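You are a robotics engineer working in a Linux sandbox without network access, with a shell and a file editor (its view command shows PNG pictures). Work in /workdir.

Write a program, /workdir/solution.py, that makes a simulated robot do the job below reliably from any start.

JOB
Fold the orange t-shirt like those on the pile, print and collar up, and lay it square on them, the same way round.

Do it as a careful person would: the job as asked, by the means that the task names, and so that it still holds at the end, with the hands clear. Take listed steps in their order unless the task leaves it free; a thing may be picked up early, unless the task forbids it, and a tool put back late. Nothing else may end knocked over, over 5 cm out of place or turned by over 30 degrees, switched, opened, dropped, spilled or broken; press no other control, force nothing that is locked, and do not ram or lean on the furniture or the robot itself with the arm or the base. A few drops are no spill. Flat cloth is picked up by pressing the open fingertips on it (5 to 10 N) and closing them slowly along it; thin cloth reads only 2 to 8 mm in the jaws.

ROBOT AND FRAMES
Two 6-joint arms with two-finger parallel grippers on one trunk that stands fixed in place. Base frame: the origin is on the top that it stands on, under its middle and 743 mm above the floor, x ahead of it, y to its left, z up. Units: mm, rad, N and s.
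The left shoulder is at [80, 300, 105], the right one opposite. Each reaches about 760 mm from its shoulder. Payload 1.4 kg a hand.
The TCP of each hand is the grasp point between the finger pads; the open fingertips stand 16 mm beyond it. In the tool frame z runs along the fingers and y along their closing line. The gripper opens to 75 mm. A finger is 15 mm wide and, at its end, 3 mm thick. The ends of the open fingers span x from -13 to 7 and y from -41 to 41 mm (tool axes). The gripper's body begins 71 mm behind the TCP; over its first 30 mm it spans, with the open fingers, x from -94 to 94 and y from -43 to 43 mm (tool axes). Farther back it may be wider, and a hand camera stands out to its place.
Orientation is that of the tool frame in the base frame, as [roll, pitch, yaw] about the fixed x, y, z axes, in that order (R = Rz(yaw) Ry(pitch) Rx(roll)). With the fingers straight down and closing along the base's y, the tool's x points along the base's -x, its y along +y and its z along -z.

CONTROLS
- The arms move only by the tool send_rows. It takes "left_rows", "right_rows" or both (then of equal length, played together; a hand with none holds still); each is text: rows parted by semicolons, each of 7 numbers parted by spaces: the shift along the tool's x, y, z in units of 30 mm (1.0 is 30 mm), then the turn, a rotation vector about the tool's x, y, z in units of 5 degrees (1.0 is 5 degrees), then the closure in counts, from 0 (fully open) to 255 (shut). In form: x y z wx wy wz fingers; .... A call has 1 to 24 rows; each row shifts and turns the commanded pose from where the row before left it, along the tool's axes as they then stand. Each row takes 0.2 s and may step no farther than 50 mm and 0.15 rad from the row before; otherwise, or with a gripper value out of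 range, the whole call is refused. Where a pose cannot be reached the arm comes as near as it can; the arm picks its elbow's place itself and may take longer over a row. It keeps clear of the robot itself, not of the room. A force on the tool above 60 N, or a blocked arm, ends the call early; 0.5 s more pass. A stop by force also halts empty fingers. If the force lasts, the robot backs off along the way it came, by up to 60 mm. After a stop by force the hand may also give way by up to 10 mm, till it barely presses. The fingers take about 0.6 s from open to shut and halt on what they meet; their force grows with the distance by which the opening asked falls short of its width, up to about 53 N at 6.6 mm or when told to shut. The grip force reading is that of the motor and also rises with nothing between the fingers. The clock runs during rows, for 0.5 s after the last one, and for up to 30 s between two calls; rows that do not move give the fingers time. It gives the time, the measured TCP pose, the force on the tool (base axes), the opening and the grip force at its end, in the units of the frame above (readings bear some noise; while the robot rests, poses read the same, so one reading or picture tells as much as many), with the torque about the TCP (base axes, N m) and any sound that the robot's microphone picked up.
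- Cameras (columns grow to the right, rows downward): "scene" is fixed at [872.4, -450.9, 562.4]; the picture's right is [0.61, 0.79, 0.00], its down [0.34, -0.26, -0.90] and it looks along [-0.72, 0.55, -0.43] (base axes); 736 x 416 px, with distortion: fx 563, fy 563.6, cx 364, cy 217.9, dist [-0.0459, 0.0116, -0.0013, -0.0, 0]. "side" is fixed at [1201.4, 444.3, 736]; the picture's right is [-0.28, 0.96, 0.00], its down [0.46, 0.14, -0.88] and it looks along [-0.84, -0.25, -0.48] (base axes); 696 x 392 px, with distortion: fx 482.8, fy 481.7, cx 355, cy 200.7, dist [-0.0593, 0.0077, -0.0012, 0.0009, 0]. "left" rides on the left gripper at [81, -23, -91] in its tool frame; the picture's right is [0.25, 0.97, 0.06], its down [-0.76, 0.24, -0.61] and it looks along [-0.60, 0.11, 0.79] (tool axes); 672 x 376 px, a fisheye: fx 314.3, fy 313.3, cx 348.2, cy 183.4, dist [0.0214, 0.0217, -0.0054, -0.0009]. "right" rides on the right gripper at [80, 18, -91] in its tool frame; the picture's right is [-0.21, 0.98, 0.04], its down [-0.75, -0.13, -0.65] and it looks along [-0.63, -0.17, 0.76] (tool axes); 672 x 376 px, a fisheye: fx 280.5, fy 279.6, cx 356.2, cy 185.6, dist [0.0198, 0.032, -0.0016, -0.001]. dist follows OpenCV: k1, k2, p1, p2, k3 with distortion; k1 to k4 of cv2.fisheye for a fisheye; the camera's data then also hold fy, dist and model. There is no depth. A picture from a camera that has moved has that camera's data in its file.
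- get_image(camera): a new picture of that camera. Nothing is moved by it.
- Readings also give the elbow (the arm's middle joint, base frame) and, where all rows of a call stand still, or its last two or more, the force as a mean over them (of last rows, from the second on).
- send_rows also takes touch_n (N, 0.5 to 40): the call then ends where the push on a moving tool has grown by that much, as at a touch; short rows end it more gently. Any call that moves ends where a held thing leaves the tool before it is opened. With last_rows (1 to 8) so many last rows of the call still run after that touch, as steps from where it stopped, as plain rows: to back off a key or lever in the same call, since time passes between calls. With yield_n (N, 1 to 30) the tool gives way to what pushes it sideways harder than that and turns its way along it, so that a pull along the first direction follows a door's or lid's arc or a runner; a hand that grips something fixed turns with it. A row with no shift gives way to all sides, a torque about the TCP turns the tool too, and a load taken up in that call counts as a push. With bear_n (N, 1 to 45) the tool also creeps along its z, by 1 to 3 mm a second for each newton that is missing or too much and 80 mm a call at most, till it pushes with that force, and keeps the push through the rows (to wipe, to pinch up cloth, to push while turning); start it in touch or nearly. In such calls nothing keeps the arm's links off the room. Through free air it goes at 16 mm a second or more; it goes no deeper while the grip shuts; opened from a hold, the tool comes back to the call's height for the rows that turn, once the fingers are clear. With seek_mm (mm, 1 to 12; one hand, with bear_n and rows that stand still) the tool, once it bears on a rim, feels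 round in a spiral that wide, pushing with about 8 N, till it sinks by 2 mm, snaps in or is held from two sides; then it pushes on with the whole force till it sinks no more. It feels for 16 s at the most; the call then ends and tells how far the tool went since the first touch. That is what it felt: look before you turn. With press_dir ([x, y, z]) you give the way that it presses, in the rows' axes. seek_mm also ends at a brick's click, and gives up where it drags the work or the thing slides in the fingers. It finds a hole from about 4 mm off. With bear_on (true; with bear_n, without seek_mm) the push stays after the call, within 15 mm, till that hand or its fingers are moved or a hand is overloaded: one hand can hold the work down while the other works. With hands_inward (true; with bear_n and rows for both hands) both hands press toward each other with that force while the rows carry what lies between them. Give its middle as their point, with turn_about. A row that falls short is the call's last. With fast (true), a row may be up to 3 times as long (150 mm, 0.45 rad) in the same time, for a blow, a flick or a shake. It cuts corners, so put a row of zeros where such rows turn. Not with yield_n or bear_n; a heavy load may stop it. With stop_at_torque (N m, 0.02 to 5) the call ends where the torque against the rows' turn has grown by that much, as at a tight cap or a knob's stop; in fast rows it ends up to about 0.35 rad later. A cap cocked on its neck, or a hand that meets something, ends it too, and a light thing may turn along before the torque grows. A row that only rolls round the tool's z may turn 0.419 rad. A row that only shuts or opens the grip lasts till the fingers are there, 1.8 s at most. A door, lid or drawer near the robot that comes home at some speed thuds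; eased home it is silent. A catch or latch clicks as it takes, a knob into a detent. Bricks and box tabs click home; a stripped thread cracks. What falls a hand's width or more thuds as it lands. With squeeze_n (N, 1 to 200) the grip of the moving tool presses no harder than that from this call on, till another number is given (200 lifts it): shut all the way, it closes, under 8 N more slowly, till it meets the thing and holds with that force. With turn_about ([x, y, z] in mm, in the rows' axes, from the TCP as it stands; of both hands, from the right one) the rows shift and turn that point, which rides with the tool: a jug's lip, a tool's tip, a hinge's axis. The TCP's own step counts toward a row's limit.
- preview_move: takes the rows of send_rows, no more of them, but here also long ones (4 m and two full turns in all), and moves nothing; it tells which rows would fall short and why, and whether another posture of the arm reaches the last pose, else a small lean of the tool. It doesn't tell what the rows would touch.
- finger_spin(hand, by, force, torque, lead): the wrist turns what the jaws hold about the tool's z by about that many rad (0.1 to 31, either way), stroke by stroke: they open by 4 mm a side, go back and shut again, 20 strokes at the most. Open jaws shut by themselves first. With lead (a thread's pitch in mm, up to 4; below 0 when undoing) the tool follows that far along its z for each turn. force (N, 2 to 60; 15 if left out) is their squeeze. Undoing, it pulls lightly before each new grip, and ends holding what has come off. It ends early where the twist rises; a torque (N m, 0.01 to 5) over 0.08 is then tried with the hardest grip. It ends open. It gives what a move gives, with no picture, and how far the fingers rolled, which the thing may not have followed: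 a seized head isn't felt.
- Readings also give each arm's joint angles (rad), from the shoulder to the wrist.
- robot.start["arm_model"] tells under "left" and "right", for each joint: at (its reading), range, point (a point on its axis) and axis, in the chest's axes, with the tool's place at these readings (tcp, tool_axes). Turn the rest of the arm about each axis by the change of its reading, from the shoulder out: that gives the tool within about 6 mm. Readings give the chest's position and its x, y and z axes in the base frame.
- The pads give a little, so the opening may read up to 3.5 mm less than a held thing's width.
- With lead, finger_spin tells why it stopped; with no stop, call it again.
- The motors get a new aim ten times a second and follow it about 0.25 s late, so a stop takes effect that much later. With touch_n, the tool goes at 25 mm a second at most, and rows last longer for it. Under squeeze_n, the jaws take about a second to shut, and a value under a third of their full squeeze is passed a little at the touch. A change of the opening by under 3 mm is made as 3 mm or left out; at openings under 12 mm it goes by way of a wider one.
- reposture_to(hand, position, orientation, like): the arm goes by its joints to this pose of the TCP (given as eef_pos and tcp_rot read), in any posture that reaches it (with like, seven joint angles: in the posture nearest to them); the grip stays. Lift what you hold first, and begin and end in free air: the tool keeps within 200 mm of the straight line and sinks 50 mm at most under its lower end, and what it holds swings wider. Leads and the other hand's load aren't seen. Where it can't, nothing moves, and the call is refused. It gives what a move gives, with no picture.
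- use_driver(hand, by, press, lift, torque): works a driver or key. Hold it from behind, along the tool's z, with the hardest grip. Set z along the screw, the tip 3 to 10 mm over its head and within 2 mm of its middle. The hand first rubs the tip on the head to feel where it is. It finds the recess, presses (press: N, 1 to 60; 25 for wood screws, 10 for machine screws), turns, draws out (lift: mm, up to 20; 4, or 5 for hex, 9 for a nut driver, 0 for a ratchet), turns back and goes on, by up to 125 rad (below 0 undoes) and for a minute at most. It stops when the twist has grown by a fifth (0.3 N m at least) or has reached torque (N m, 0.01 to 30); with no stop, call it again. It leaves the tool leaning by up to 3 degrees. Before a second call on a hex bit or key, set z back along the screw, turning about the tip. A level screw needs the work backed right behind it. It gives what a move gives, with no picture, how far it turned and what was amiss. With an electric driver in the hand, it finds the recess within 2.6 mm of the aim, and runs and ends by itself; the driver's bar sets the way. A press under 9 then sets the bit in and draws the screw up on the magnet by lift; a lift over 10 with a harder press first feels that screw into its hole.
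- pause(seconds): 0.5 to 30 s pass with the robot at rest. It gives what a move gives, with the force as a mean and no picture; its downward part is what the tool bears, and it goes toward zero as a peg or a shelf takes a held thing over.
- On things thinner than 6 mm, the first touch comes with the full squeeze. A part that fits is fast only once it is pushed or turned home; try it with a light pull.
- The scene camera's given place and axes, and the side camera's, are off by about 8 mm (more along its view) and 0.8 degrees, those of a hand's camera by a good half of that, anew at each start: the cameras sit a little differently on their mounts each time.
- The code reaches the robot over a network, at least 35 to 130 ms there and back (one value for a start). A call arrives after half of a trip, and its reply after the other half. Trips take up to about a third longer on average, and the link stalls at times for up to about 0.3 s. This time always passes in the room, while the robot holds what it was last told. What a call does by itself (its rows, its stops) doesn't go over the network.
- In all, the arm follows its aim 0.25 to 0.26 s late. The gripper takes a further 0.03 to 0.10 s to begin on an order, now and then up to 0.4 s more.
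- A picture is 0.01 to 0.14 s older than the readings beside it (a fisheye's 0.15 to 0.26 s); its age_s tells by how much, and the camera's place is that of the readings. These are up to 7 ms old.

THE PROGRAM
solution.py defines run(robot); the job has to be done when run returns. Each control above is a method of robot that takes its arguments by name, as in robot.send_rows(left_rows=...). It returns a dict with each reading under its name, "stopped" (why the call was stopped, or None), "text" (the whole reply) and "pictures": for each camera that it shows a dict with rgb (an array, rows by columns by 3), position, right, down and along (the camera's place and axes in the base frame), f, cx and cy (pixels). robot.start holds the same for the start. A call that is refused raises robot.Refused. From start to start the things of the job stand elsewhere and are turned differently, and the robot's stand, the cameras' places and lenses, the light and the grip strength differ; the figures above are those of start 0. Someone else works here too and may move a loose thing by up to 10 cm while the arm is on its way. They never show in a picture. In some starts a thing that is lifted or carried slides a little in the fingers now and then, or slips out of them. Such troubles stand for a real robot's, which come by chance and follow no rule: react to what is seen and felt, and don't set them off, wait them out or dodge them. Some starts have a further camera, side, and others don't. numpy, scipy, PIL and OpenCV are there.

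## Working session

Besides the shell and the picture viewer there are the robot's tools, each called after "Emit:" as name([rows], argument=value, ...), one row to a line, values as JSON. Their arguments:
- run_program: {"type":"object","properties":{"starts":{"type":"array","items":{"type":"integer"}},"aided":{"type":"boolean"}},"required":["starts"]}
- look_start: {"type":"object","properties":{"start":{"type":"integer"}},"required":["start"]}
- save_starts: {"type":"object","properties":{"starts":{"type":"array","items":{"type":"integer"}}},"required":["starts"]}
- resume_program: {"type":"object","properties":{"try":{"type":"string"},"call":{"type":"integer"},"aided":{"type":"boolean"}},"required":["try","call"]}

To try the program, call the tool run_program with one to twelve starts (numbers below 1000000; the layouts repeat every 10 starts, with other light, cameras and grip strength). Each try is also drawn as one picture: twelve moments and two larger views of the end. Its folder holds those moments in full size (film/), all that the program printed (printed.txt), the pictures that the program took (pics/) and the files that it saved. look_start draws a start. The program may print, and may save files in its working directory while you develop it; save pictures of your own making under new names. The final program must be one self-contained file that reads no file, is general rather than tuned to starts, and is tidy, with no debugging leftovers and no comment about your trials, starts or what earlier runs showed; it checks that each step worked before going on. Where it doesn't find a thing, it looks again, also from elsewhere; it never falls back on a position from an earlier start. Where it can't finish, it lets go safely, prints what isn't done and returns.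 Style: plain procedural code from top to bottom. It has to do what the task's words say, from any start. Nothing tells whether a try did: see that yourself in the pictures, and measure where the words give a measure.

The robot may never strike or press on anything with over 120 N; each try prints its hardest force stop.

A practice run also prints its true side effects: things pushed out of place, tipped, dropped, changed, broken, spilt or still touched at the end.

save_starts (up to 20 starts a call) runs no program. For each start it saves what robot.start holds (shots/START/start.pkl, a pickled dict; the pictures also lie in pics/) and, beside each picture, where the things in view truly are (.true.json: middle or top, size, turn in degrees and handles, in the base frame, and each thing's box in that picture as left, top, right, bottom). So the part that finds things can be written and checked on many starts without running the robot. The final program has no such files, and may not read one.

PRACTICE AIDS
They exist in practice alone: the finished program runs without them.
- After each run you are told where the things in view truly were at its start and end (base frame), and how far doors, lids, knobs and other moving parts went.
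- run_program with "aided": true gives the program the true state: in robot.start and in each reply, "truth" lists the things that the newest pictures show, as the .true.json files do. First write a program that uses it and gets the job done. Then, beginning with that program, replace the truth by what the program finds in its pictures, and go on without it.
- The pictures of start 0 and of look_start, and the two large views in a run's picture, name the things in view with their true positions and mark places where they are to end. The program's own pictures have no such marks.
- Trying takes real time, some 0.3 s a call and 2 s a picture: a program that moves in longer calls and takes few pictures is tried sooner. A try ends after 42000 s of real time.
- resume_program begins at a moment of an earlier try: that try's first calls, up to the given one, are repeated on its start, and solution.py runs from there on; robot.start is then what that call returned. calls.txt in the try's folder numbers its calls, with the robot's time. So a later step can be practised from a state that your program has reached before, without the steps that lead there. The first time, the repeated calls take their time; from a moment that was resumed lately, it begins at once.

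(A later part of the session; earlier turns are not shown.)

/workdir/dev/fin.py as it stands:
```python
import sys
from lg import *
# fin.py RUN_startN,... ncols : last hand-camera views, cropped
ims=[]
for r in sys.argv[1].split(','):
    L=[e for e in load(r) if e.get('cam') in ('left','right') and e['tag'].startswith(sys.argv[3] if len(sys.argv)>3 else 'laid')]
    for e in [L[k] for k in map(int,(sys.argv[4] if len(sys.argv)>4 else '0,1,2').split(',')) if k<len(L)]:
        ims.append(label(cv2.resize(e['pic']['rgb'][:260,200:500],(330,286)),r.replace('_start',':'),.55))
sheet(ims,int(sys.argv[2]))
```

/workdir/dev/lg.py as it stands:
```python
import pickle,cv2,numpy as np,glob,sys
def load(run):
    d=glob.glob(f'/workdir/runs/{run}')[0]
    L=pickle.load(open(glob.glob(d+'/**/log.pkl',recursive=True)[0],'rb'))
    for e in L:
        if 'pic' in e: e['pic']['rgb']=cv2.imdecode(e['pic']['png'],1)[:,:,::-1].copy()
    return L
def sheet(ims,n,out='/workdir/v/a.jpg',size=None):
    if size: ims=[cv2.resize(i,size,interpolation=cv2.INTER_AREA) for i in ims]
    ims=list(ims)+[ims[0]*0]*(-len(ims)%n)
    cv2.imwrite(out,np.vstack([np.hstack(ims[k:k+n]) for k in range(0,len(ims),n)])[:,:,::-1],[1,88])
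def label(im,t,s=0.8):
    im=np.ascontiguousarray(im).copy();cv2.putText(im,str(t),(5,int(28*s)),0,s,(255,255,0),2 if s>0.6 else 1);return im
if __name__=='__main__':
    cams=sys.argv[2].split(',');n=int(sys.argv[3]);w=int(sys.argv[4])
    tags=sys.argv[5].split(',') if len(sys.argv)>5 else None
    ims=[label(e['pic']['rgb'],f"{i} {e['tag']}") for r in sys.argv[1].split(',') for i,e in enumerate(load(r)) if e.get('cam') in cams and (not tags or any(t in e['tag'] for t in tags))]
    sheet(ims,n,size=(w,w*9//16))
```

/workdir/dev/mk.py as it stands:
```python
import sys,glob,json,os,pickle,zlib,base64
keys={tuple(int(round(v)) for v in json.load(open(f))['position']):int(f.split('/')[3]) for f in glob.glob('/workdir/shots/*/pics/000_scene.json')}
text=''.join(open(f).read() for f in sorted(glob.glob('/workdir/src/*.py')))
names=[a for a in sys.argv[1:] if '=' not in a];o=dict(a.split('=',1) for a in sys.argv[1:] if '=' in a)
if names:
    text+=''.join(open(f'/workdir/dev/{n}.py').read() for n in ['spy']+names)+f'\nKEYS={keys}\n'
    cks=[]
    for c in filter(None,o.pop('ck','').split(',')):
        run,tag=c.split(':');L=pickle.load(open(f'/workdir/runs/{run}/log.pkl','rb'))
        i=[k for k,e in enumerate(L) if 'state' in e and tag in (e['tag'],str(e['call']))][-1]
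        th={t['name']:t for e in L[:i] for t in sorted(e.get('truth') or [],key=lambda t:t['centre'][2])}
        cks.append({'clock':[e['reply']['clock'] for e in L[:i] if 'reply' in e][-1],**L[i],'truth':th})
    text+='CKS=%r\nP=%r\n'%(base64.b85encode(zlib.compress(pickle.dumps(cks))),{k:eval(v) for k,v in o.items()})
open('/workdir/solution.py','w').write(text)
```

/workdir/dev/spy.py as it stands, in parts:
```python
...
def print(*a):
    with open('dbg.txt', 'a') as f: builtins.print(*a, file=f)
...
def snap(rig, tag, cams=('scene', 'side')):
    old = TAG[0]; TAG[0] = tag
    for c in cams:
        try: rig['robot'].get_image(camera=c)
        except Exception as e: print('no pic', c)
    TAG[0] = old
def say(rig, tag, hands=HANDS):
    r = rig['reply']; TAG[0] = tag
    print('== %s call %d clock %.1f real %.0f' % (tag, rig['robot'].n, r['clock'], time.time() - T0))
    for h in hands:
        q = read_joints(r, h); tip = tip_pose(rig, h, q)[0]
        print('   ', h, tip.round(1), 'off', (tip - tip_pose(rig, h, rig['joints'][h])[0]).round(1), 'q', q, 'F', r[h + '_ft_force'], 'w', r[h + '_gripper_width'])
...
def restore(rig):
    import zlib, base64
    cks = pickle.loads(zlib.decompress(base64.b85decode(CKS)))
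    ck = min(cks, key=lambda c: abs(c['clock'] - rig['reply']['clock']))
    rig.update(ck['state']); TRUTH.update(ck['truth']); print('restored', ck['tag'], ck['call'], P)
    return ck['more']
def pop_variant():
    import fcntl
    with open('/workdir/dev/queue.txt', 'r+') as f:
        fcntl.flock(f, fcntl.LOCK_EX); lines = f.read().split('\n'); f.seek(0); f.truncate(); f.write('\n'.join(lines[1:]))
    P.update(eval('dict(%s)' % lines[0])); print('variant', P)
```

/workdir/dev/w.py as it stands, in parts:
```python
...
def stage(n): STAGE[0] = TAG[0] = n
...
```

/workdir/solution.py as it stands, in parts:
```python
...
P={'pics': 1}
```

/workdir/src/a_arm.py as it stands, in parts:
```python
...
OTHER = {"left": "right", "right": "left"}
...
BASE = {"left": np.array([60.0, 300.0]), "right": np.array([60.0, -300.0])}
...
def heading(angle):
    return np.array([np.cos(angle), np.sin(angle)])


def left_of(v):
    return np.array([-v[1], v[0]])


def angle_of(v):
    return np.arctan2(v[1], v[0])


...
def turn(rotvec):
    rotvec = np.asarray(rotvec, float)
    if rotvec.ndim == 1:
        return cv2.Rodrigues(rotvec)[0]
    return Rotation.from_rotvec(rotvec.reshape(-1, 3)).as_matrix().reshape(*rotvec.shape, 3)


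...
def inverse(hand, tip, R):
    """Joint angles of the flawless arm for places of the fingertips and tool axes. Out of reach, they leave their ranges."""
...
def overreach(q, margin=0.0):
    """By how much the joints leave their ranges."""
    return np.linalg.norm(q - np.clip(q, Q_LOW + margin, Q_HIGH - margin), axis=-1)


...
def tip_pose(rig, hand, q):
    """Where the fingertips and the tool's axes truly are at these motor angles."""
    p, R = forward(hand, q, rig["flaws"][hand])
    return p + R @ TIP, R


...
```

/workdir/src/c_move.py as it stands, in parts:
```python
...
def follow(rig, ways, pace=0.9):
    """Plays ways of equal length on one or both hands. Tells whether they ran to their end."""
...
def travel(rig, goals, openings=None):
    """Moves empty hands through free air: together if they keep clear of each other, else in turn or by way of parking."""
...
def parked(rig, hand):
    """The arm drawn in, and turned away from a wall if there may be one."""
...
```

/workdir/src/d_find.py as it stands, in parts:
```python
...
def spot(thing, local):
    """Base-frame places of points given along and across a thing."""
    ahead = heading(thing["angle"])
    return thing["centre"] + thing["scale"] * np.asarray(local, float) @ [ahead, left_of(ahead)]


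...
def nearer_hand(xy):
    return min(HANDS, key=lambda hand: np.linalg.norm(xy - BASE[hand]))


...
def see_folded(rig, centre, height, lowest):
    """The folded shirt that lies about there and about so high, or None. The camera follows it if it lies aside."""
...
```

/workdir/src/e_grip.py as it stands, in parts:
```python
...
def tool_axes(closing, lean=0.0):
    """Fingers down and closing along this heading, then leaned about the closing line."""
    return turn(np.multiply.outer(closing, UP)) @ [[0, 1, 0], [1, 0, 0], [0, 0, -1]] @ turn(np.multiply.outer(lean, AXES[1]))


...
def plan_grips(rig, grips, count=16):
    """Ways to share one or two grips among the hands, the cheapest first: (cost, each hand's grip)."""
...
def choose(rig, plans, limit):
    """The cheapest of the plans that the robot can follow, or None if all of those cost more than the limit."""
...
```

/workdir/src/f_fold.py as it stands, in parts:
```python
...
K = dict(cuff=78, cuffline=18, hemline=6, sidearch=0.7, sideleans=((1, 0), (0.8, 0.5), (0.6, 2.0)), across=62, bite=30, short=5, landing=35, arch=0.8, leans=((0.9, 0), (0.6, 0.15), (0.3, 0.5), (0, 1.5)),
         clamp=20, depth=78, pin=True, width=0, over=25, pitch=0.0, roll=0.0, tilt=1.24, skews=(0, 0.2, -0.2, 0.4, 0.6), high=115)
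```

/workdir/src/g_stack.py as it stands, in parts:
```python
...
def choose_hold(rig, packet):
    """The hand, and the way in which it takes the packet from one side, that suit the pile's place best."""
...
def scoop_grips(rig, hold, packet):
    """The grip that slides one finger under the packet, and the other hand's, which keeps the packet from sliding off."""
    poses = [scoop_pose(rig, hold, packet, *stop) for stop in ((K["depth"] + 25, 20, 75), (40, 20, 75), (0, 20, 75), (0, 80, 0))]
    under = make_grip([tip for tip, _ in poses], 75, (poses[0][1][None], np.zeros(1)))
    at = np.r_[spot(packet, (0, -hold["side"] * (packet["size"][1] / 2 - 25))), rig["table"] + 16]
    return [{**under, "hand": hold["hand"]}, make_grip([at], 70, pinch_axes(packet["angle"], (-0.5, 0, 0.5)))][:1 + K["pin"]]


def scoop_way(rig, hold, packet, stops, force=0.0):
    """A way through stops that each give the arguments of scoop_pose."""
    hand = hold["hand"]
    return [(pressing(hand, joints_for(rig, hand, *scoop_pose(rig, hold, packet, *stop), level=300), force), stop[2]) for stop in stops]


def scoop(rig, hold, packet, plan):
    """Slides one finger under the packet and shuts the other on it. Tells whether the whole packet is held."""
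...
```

View /workdir/v/a.jpg

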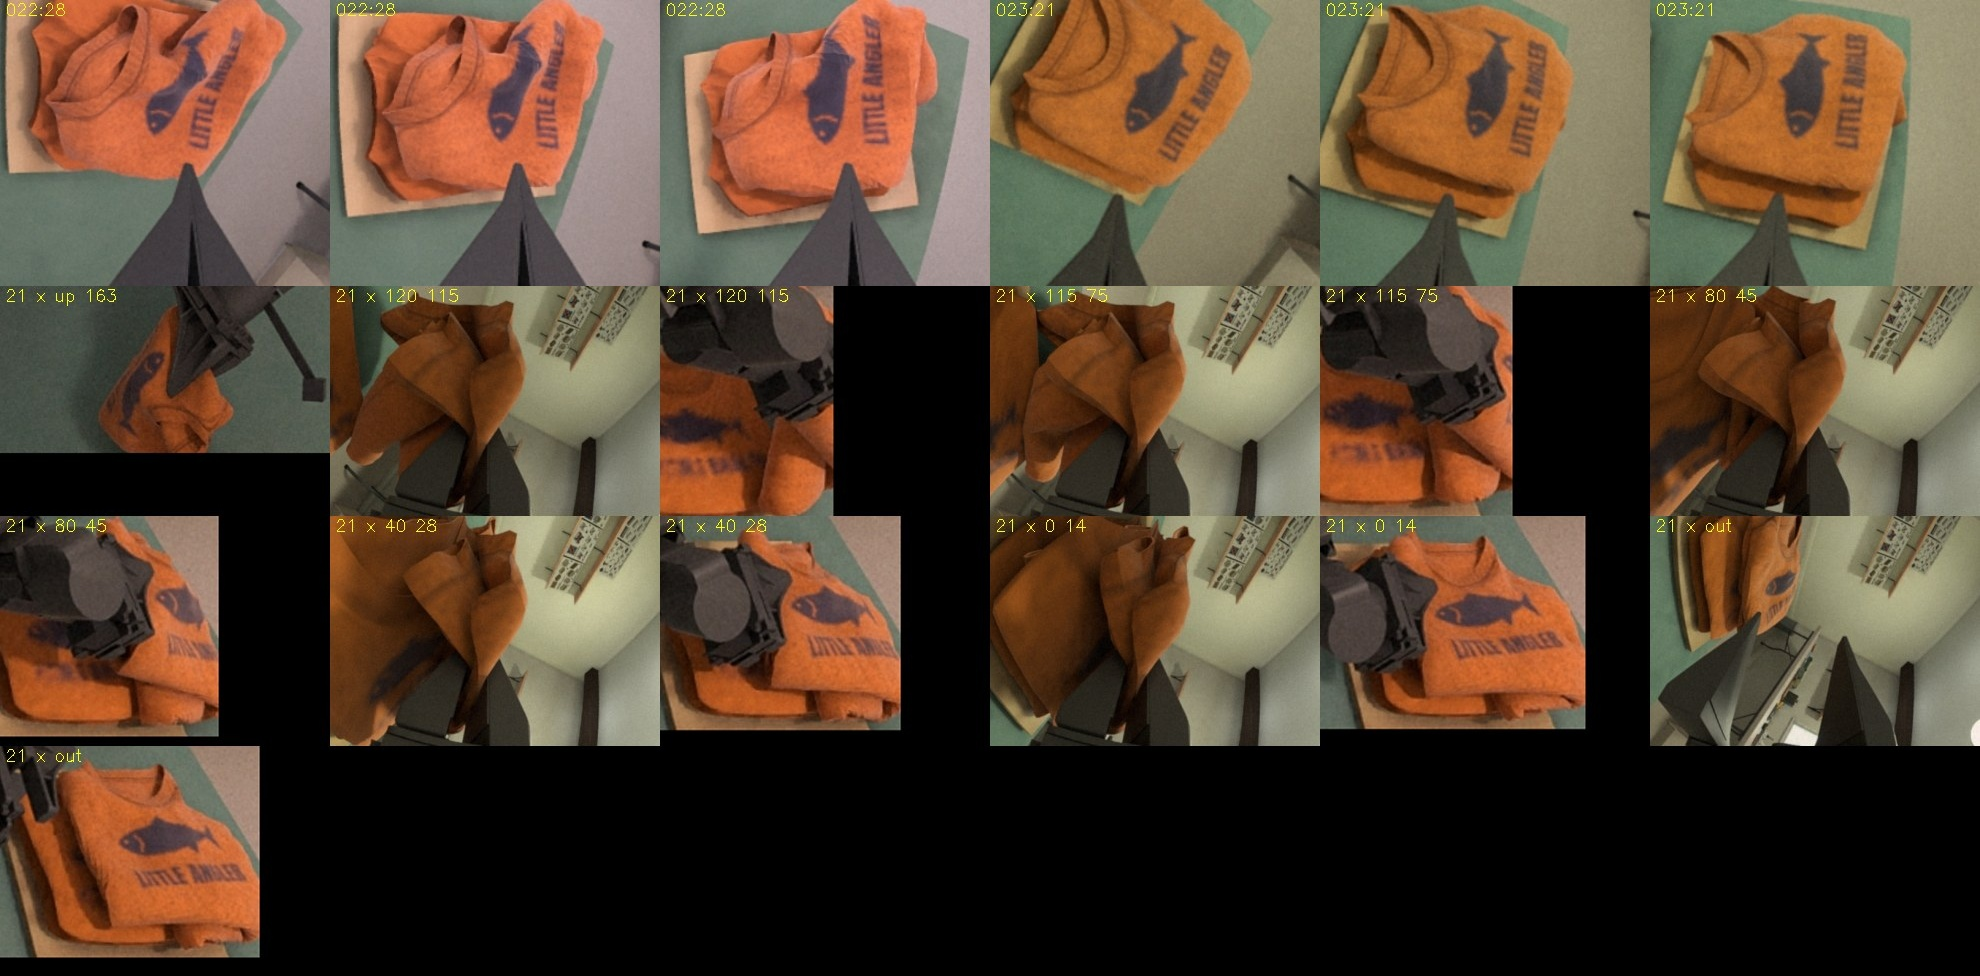

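```bash
cd /workdir/dev && cat > e10.py <<'E'

def main(rig):
    packet = restore(rig)['packet']; pop_variant(); K.update(P); rig['unsettled'] = set()
    hold = choose_hold(rig, packet); hand = hold['hand']; other = OTHER[hand]; pile = rig['pile']; top = pile['top']
    plans = plan_grips(rig, scoop_grips(rig, hold, packet))
    plan = choose(rig, plans, 50) or plans[0][1]
    scoop(rig, hold, packet, plan)
    travel(rig, {other: parked(rig, other)})
    cams = [hand, 'scene', 'side']
    def at(thing, over, ahead, h): return scoop_way(rig, hold, {**thing, 'centre': spot(thing, (ahead, 0))}, [(-over, h, 0)])
    for stop in P['up']:
        follow(rig, {hand: at(packet, *stop)}, 0.5); snap(rig, 'x up %d' % stop[2], cams)
    way = []; over, ahead, h = P['down'][0]
    for q in np.linspace(rig['joints'][hand], at(pile, over, ahead, top + h)[0][0], 11)[1:]:
        tip, R = tip_pose(rig, hand, q)
        way += scoop_way(rig, hold, {"centre": tip[:2], "angle": angle_of(-R[:, 2]) - hold["out"], "scale": 0.0}, [(0, top + h, 0)])
    follow(rig, {hand: way}, 0.7)
    for over, ahead, h in P['down']:
        follow(rig, {hand: at(pile, over, ahead, top + h)}, 0.4); snap(rig, 'x %d %d %d' % (over, ahead, h), cams); say(rig, 'down', [hand])
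    stops = [(0, 6, 25), (0, 2, 45), (0, 0, 60), (20, 0, 60), (45, 0, 60), (70, 0, 60), (K["depth"] + 20, 0, 60), (K["depth"] + 20, 80, 60)]
    follow(rig, {hand: scoop_way(rig, hold, pile, [(back, top + height, opening) for back, height, opening in stops])})
    stage('laid')
    see_folded(rig, rig["pile"]["centre"], rig["pile"]["top"] + 28, rig["pile"]["top"] + 3)
E
cat > queue.txt <<'E'
clamp=-55,depth=85
clamp=-55,depth=85
E
python mk.py w e10 ck=020_start28:scoop,020_start21:scoop,020_start18:scoop 'up=[(0,30,90),(0,60,190)]' 'down=[(0,170,140),(0,120,80),(0,60,40),(0,0,14)]'
```

```text
(no output)
```

Emit:
resume_program(try="020_start28", call=258, aided=true)

```text
start 28: the program ran to its end; ended at 410 s after 57 calls; force stops 0; side effects: none; picture: runs/024_start28/film.png
truly, at the start (base frame, mm): orange club t-shirt middle [321.0, 184.0, -6.0], its own corners (two of the hem, then the upper outer ends) [[575.0, 197.0, -6.0], [409.0, -55.0, -6.0], [109.0, 47.0, -5.0], [363.0, 432.0, -5.0]], the middle of its top edge [170.0, 283.0, -6.0], 100% lying open; folded club t-shirt middle [587.0, 413.0, 33.0]; folded club t-shirt middle [583.0, 410.0, 14.0]; shirt board middle [583.0, 411.0, -2.0], turned 81.0 degrees; shirt basket middle [332.0, 605.0, 25.0], turned 64.0 degrees
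truly, at the end (base frame, mm): orange club t-shirt middle [563.0, 367.0, 54.0], its own corners (two of the hem, then the upper outer ends) [[501.0, 400.0, 66.0], [439.0, 315.0, -3.0], [484.0, 293.0, -4.0], [577.0, 407.0, 66.0]], the middle of its top edge [494.0, 395.0, 67.0], 23% lying open; folded club t-shirt middle [588.0, 412.0, 32.0]; folded club t-shirt middle [584.0, 410.0, 13.0]; shirt board middle [583.0, 411.0, -2.0], turned 81.0 degrees; shirt basket middle [332.0, 605.0, 25.0], turned 64.0 degrees
```

Emit:
resume_program(try="020_start21", call=226, aided=true)

```text
start 21: the program ran to its end; ended at 372 s after 48 calls; force stops 0; side effects: none; picture: runs/025_start21/film.png
truly, at the start (base frame, mm): orange club t-shirt middle [317.0, 246.0, -3.0], its own corners (two of the hem, then the upper outer ends) [[100.0, 114.0, -4.0], [126.0, 414.0, -3.0], [438.0, 466.0, -2.0], [398.0, 7.0, -2.0]], the middle of its top edge [497.0, 230.0, -4.0], 100% lying open; folded club t-shirt middle [428.0, 577.0, 35.0]; folded club t-shirt middle [425.0, 574.0, 16.0]; shirt board middle [425.0, 575.0, 0.0], turned 84.0 degrees; shirt basket middle [119.0, 616.0, 27.0], turned 87.0 degrees
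truly, at the end (base frame, mm): orange club t-shirt middle [419.0, 556.0, 68.0], its own corners (two of the hem, then the upper outer ends) [[339.0, 556.0, 80.0], [372.0, 469.0, 14.0], [446.0, 477.0, 42.0], [428.0, 566.0, 77.0]], the middle of its top edge [336.0, 589.0, 77.0], 19% lying open; folded club t-shirt middle [428.0, 577.0, 35.0]; folded club t-shirt middle [425.0, 574.0, 16.0]; shirt board middle [425.0, 575.0, 0.0], turned 84.0 degrees; shirt basket middle [119.0, 616.0, 27.0], turned 87.0 degrees
```

```bash
cd /workdir/dev && export OMP_NUM_THREADS=1 && cat > cat.sh <<'E'
# cat.sh "cmd1" "cmd2" ... : stacks the sheets that the commands make
cd /workdir/dev; export OMP_NUM_THREADS=1; k=0
for c in "$@"; do python $c && cp ../v/a.jpg /tmp/part$k.jpg; k=$((k+1)); done
python - <<X
import cv2,numpy as np
ims=[cv2.imread(f'/tmp/part{k}.jpg') for k in range($k)];w=max(i.shape[1] for i in ims)
cv2.imwrite('/workdir/v/a.jpg',np.vstack([np.pad(i,((0,0),(0,w-i.shape[1]),(0,0))) for i in ims]))
X
E
set -f; bash -f cat.sh "fin.py 024_start28,025_start21 6" "crop.py 024:28 x* 6 330 scene 200" "crop.py 024:28 x* 6 330 side 200" "crop.py 025:21 x* 6 330 side 200" "crop.py 025:21 x* 6 330 left 200"
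```

```text
(no output)
```

View /workdir/v/a.jpg

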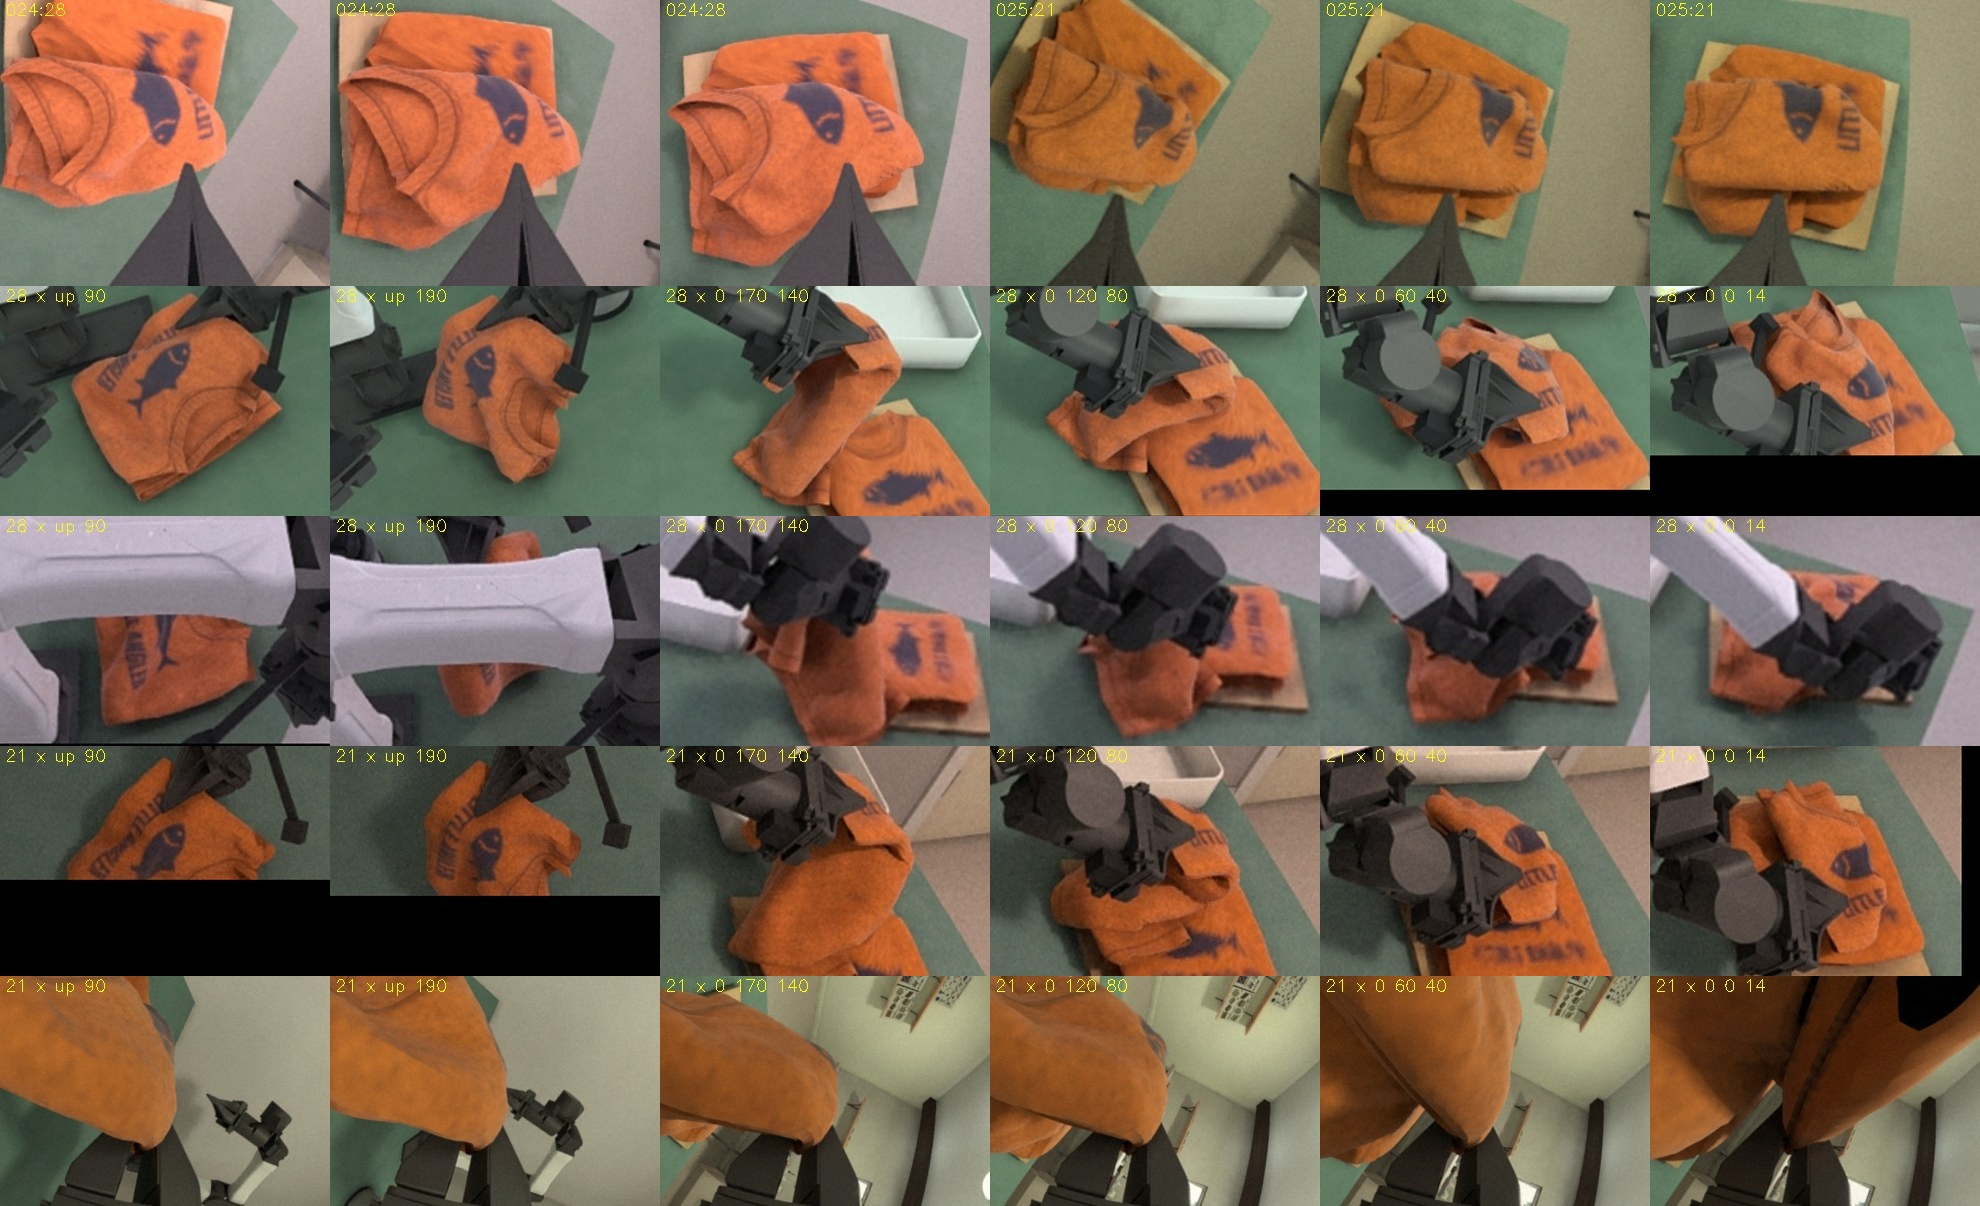

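```bash
cd /workdir/dev && cat > queue.txt <<'E'
clamp=0,depth=78,up=[(30,0,90),(70,0,270)],down=[(130,0,220),(130,0,110),(90,0,55),(-25,0,14)]
clamp=0,depth=78,up=[(30,0,90),(70,0,270)],down=[(130,0,220),(130,0,110),(90,0,55),(-25,0,14)]
clamp=-55,depth=85,up=[(20,20,90),(60,60,280)],down=[(110,130,240),(110,130,140),(70,85,65),(-30,0,14)]
E
python mk.py w e10 ck=020_start28:scoop,020_start21:scoop,020_start18:scoop
```

```text
(no output)
```

Emit:
resume_program(try="020_start28", call=258, aided=true)

```text
start 28: the program ran to its end; ended at 408 s after 49 calls; force stops 0; side effects: none; picture: runs/026_start28/film.png
truly, at the start (base frame, mm): orange club t-shirt middle [321.0, 184.0, -6.0], its own corners (two of the hem, then the upper outer ends) [[575.0, 197.0, -6.0], [409.0, -55.0, -6.0], [109.0, 47.0, -5.0], [363.0, 432.0, -5.0]], the middle of its top edge [170.0, 283.0, -6.0], 100% lying open; folded club t-shirt middle [587.0, 413.0, 33.0]; folded club t-shirt middle [583.0, 410.0, 14.0]; shirt board middle [583.0, 411.0, -2.0], turned 81.0 degrees; shirt basket middle [332.0, 605.0, 25.0], turned 64.0 degrees
truly, at the end (base frame, mm): orange club t-shirt middle [589.0, 425.0, 51.0], its own corners (two of the hem, then the upper outer ends) [[514.0, 421.0, 45.0], [555.0, 520.0, -6.0], [621.0, 519.0, -7.0], [564.0, 401.0, 58.0]], the middle of its top edge [494.0, 417.0, 45.0], 34% lying open; folded club t-shirt middle [587.0, 412.0, 32.0]; folded club t-shirt middle [583.0, 410.0, 13.0]; shirt board middle [583.0, 411.0, -2.0], turned 81.0 degrees; shirt basket middle [332.0, 605.0, 25.0], turned 64.0 degrees
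```

Emit:
resume_program(try="020_start21", call=226, aided=true)

```text
start 21: the program ran to its end; ended at 374 s after 48 calls; force stops 0; side effects: none; picture: runs/027_start21/film.png
truly, at the start (base frame, mm): orange club t-shirt middle [317.0, 246.0, -3.0], its own corners (two of the hem, then the upper outer ends) [[100.0, 114.0, -4.0], [126.0, 414.0, -3.0], [438.0, 466.0, -2.0], [398.0, 7.0, -2.0]], the middle of its top edge [497.0, 230.0, -4.0], 100% lying open; folded club t-shirt middle [428.0, 577.0, 35.0]; folded club t-shirt middle [425.0, 574.0, 16.0]; shirt board middle [425.0, 575.0, 0.0], turned 84.0 degrees; shirt basket middle [119.0, 616.0, 27.0], turned 87.0 degrees
truly, at the end (base frame, mm): orange club t-shirt middle [443.0, 585.0, 55.0], its own corners (two of the hem, then the upper outer ends) [[350.0, 549.0, 47.0], [363.0, 714.0, -4.0], [433.0, 553.0, 57.0], [447.0, 604.0, 51.0]], the middle of its top edge [345.0, 582.0, 52.0], 31% lying open; folded club t-shirt middle [429.0, 571.0, 35.0]; folded club t-shirt middle [425.0, 574.0, 16.0]; shirt board middle [425.0, 575.0, 0.0], turned 84.0 degrees; shirt basket middle [119.0, 616.0, 27.0], turned 87.0 degrees
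```

Emit:
resume_program(try="020_start28", call=258, aided=true)

```text
start 28: the program ran to its end; ended at 403 s after 48 calls; force stops 0; side effects: none; picture: runs/028_start28/film.png
truly, at the start (base frame, mm): orange club t-shirt middle [321.0, 184.0, -6.0], its own corners (two of the hem, then the upper outer ends) [[575.0, 197.0, -6.0], [409.0, -55.0, -6.0], [109.0, 47.0, -5.0], [363.0, 432.0, -5.0]], the middle of its top edge [170.0, 283.0, -6.0], 100% lying open; folded club t-shirt middle [587.0, 413.0, 33.0]; folded club t-shirt middle [583.0, 410.0, 14.0]; shirt board middle [583.0, 411.0, -2.0], turned 81.0 degrees; shirt basket middle [332.0, 605.0, 25.0], turned 64.0 degrees
truly, at the end (base frame, mm): orange club t-shirt middle [605.0, 438.0, 54.0], its own corners (two of the hem, then the upper outer ends) [[526.0, 435.0, 55.0], [564.0, 464.0, 45.0], [600.0, 490.0, 41.0], [590.0, 413.0, 72.0]], the middle of its top edge [515.0, 426.0, 53.0], 30% lying open; folded club t-shirt middle [587.0, 413.0, 32.0]; folded club t-shirt middle [584.0, 410.0, 13.0]; shirt board middle [583.0, 411.0, -2.0], turned 81.0 degrees; shirt basket middle [332.0, 605.0, 25.0], turned 64.0 degrees
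```

```bash
cd /workdir/dev && bash -f cat.sh "fin.py 026_start28,027_start21,028_start28 6 laid 0,2" "crop.py 026:28 x* 6 330 scene 200" "crop.py 026:28 x* 6 330 side 200" "crop.py 027:21 x* 6 330 side 200" "crop.py 028:28 x* 6 330 scene 200" "crop.py 028:28 x* 6 330 side 200"
```

```text
(no output)
```

View /workdir/v/a.jpg

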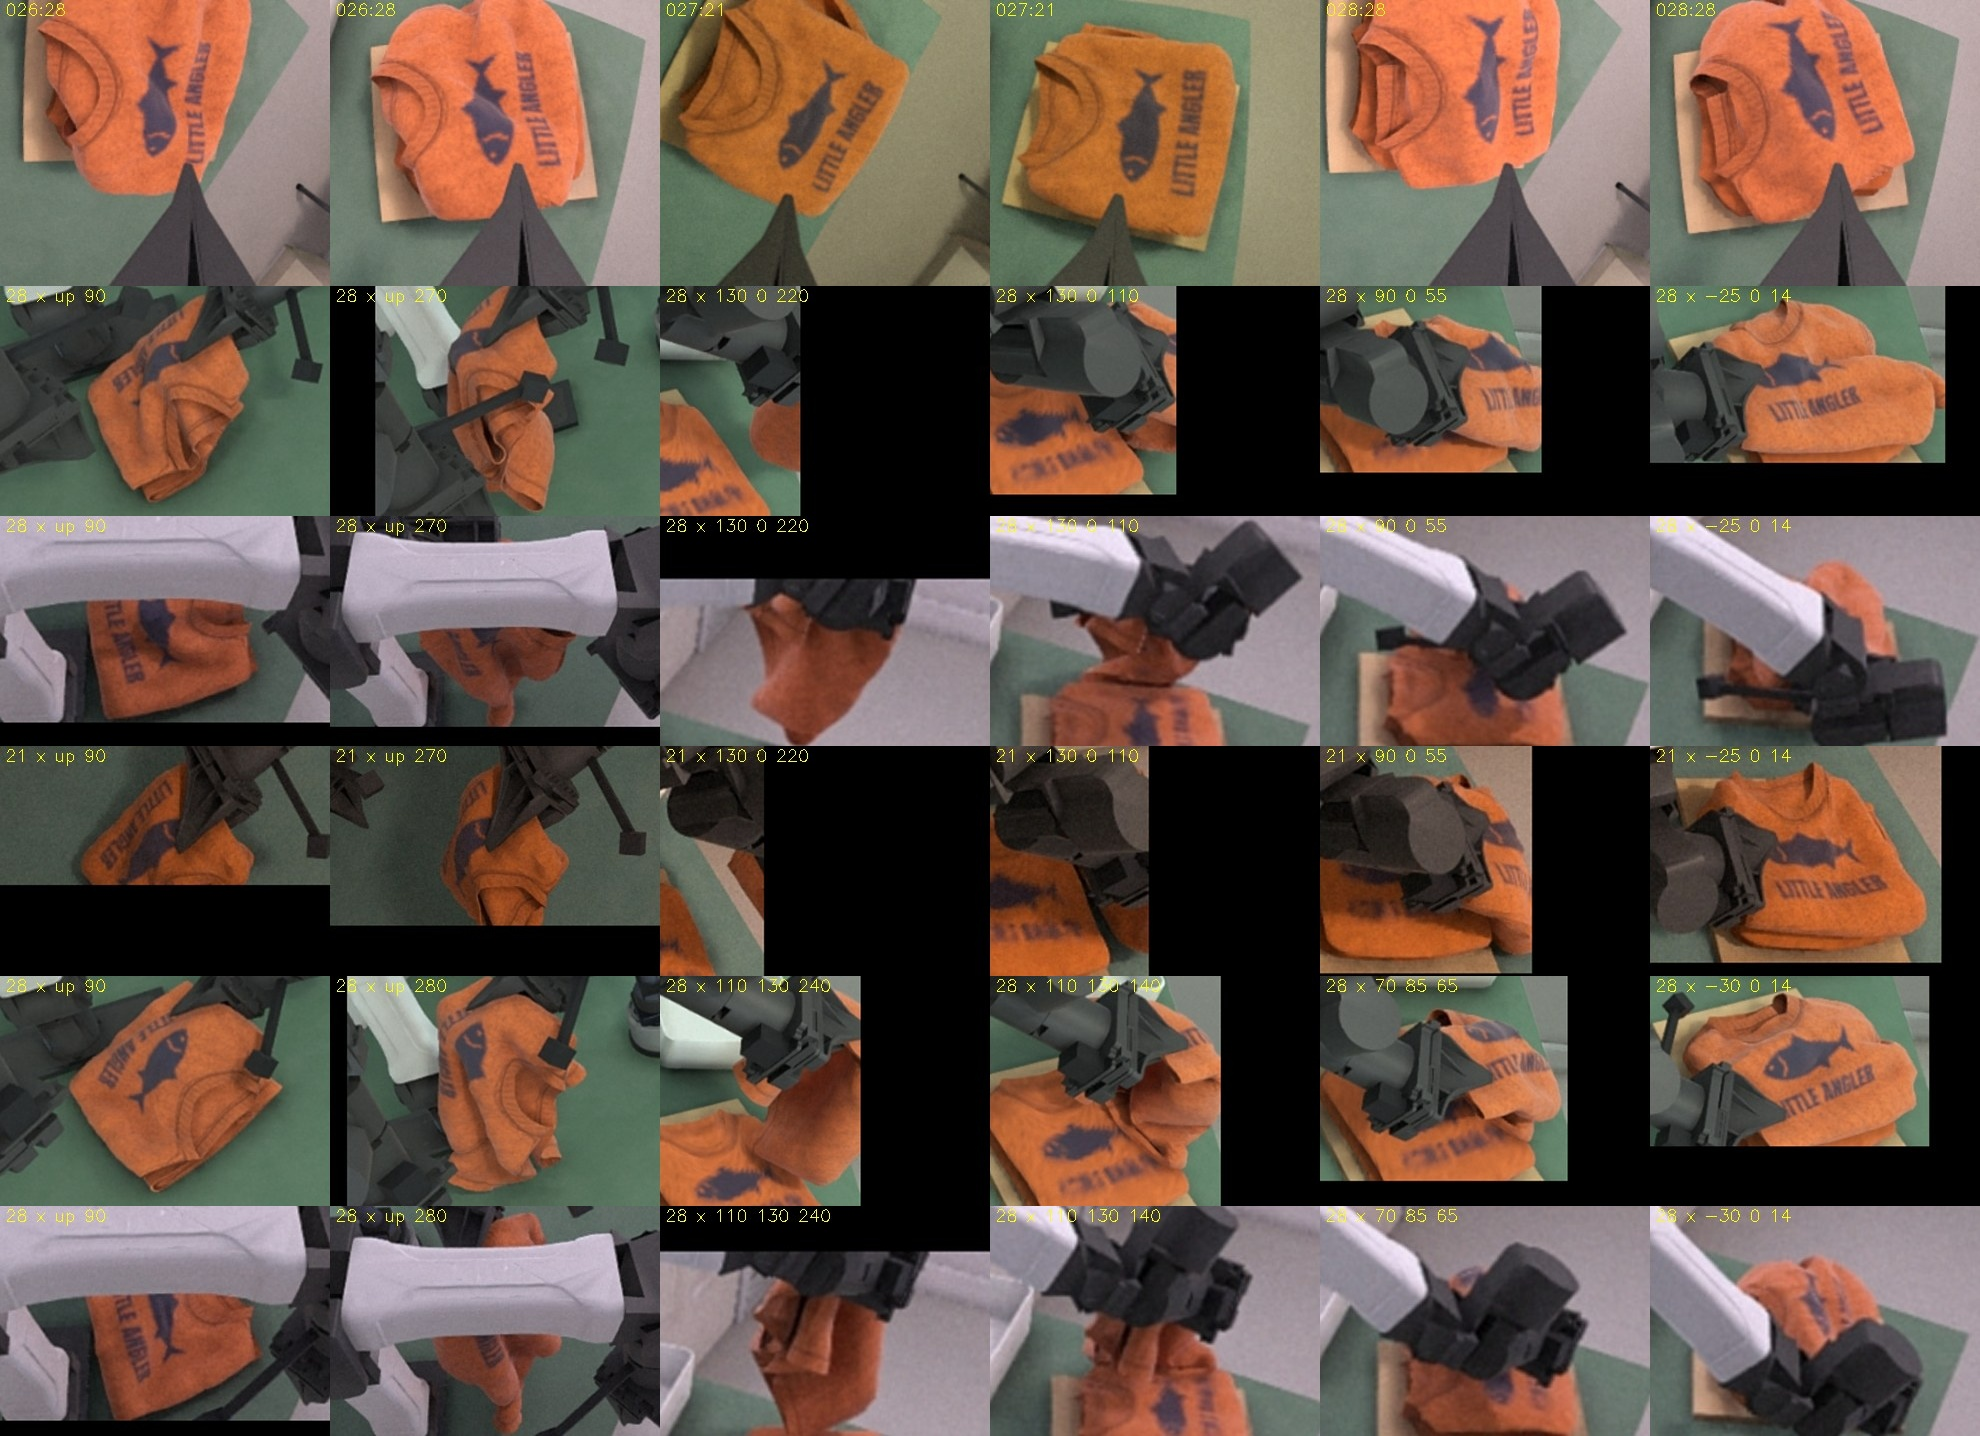

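```bash
cd /workdir/dev && export OMP_NUM_THREADS=1 && cat t18.py | head -30; cat > t22.py <<'E'
from off import *
PL=pickle.load(open('plans.pkl','rb'))
for s,v in (PL.items() if isinstance(PL,dict) else enumerate(PL)):
    rig,shirt,tr=v
    b=tr['shirt board'];ang=np.radians(b['turn_deg'] if 'turn_deg' in b else b['turn'])+np.pi/2;c=np.array(b['centre'][:2]);bk=tr['shirt basket']['centre'][:2] if 'shirt basket' in tr else None
    hand=nearer_hand(c);a=heading(ang)
    print(s,hand,'pile',c,'collar %d'%np.degrees(ang),'bearing %d r %d'%(np.degrees(angle_of(c-BASE[hand])),np.linalg.norm(c-BASE[hand])),'basket',bk and (np.array(bk)-c)@np.c_[a,left_of(a)])
    out=[]
    for psi in (-60,-45,-30,0,30,45,60):
        best=None
        for th in range(0,150,5):
            for flip in (0,np.pi):
                o=ang+np.pi+np.radians(psi)
                R=turn(np.r_[left_of(a),0]*np.radians(th))@turn(np.r_[left_of(heading(o)),0]*1.24)@tool_axes(o+flip)
                q=inverse(hand,np.r_[c-50*a,60],R)
                if overreach(q)<0.01 and best is None: best=(th,int(flip>0))
        out.append((psi,best))
    print('    ',out)
E
python t22.py
```

```text
from off import *
S=pickle.load(open('plans.pkl','rb'));A=[]
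PA={0:103,1:174,2:148,3:165,4:121,5:173,6:58,7:76,8:171,9:175}
for L in range(10):
    rig,s,T=S[L];t=T['folded club t-shirt'];t0=time.time()
    rig['pile']={'centre':np.array(t['centre'][:2]),'angle':np.radians(PA[L]),'scale':1.,'size':np.array([198.,170]),'top':50.}
    p={'centre':np.array([440.,0]),'angle':np.radians(-30),'scale':1.,'size':np.array([198.,170]),'outline':packet_outline(198,170)}
    h=choose_hold(rig,p);q=inverse(h['hand'],*scoop_pose(rig,h,rig['pile'],0,62,0))
    c,g=best_place(rig,p,lambda x:scoop_grips(rig,h,x));pl=plan_grips(rig,scoop_grips(rig,h,g))[0]
    print(L,{k:(round(v,2) if isinstance(v,float) else v) for k,v in h.items()},q,'| %.1f/%.1f'%(c,pl[0]),g['centre'],int(np.degrees(g['angle'])),'%.1fs'%(time.time()-t0))
    im=np.zeros((*rig['top'].shape,3),'u1');im[rig['free']>0]=(40,90,60)
    im=cv2.resize(im,None,fx=2,fy=2,interpolation=0);P=lambda p:tuple(2*k for k in px(PLAN,p))
    for th,col in ((rig['pile'],(255,160,0)),(g,(0,255,255))):
        cv2.polylines(im,[np.array([P(x) for x in spot(th,p['outline'])])],True,col)
        for b in arm_balls(h['hand'],inverse(h['hand'],*scoop_pose(rig,h,th,0,62,0)))[-9:]: cv2.circle(im,P(b),int(b[3]/2.5),col)
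    A.append(label(up(im)[160:530,40:680],L))
sheet(A,4,size=(400,231))Traceback (most recent call last):
  File "/workdir/dev/t22.py", line 5, in <module>
    b=tr['shirt board'];ang=np.radians(b['turn_deg'] if 'turn_deg' in b else b['turn'])+np.pi/2;c=np.array(b['centre'][:2]);bk=tr['shirt basket']['centre'][:2] if 'shirt basket' in tr else None
                                                                             ~^^^^^^^^
KeyError: 'turn'
```

```bash
cd /workdir/dev && export OMP_NUM_THREADS=1 && sed -i "s/ang=np.radians(b.*np.pi\/2;/ang=np.radians({0:103,1:174,2:148,3:165,4:121,5:173,6:58,7:76,8:171,9:175}[s]);/" t22.py && python t22.py; python t18.py > /dev/null
```

```text
0 left pile [664. 204.] collar 103 bearing -9 r 611 basket [271.26  90.29]
     [(-60, (25, 1)), (-45, (70, 1)), (-30, (100, 1)), (0, None), (30, None), (45, None), (60, None)]
1 left pile [425. 575.] collar 174 bearing 36 r 457 basket [308.61  -8.79]
     [(-60, (20, 1)), (-45, (45, 1)), (-30, (60, 1)), (0, (85, 1)), (30, (120, 1)), (45, None), (60, None)]
2 left pile [605. 242.] collar 148 bearing -6 r 548 basket [298.17 -88.43]
     [(-60, (70, 1)), (-45, (80, 1)), (-30, (80, 0)), (0, (95, 0)), (30, (120, 0)), (45, None), (60, None)]
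3 left pile [598. 397.] collar 165 bearing 10 r 546 basket [272.6  -97.78]
     [(-60, (70, 1)), (-45, (80, 1)), (-30, (80, 0)), (0, (95, 0)), (30, (115, 0)), (45, None), (60, None)]
4 right pile [ 667. -137.] collar 121 bearing 15 r 628 basket [ 255.95 -158.46]
     [(-60, (10, 1)), (-45, (75, 1)), (-30, (115, 1)), (0, None), (30, None), (45, None), (60, None)]
5 left pile [499. 454.] collar 173 bearing 19 r 465 basket [260.32 -68.79]
     [(-60, (50, 1)), (-45, (60, 1)), (-30, (60, 0)), (0, (75, 0)), (30, (100, 1)), (45, (115, 1)), (60, None)]
6 right pile [ 565. -534.] collar 58 bearing -24 r 556 basket [285.77 -28.96]
     [(-60, (0, 0)), (-45, (0, 0)), (-30, (0, 1)), (0, None), (30, None), (45, None), (60, None)]
7 right pile [ 580. -287.] collar 76 bearing 1 r 520 basket [274.27 -66.63]
     [(-60, (0, 0)), (-45, (0, 0)), (-30, (0, 1)), (0, None), (30, None), (45, None), (60, None)]
8 left pile [583. 411.] collar 171 bearing 11 r 534 basket [ 278.26 -152.35]
     [(-60, (75, 1)), (-45, (70, 0)), (-30, (80, 0)), (0, (90, 0)), (30, (105, 0)), (45, (130, 0)), (60, None)]
9 left pile [516. 611.] collar 175 bearing 34 r 551 basket [301.19 -34.88]
     [(-60, (55, 1)), (-45, (75, 1)), (-30, (85, 1)), (0, (110, 1)), (30, None), (45, None), (60, None)]
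```

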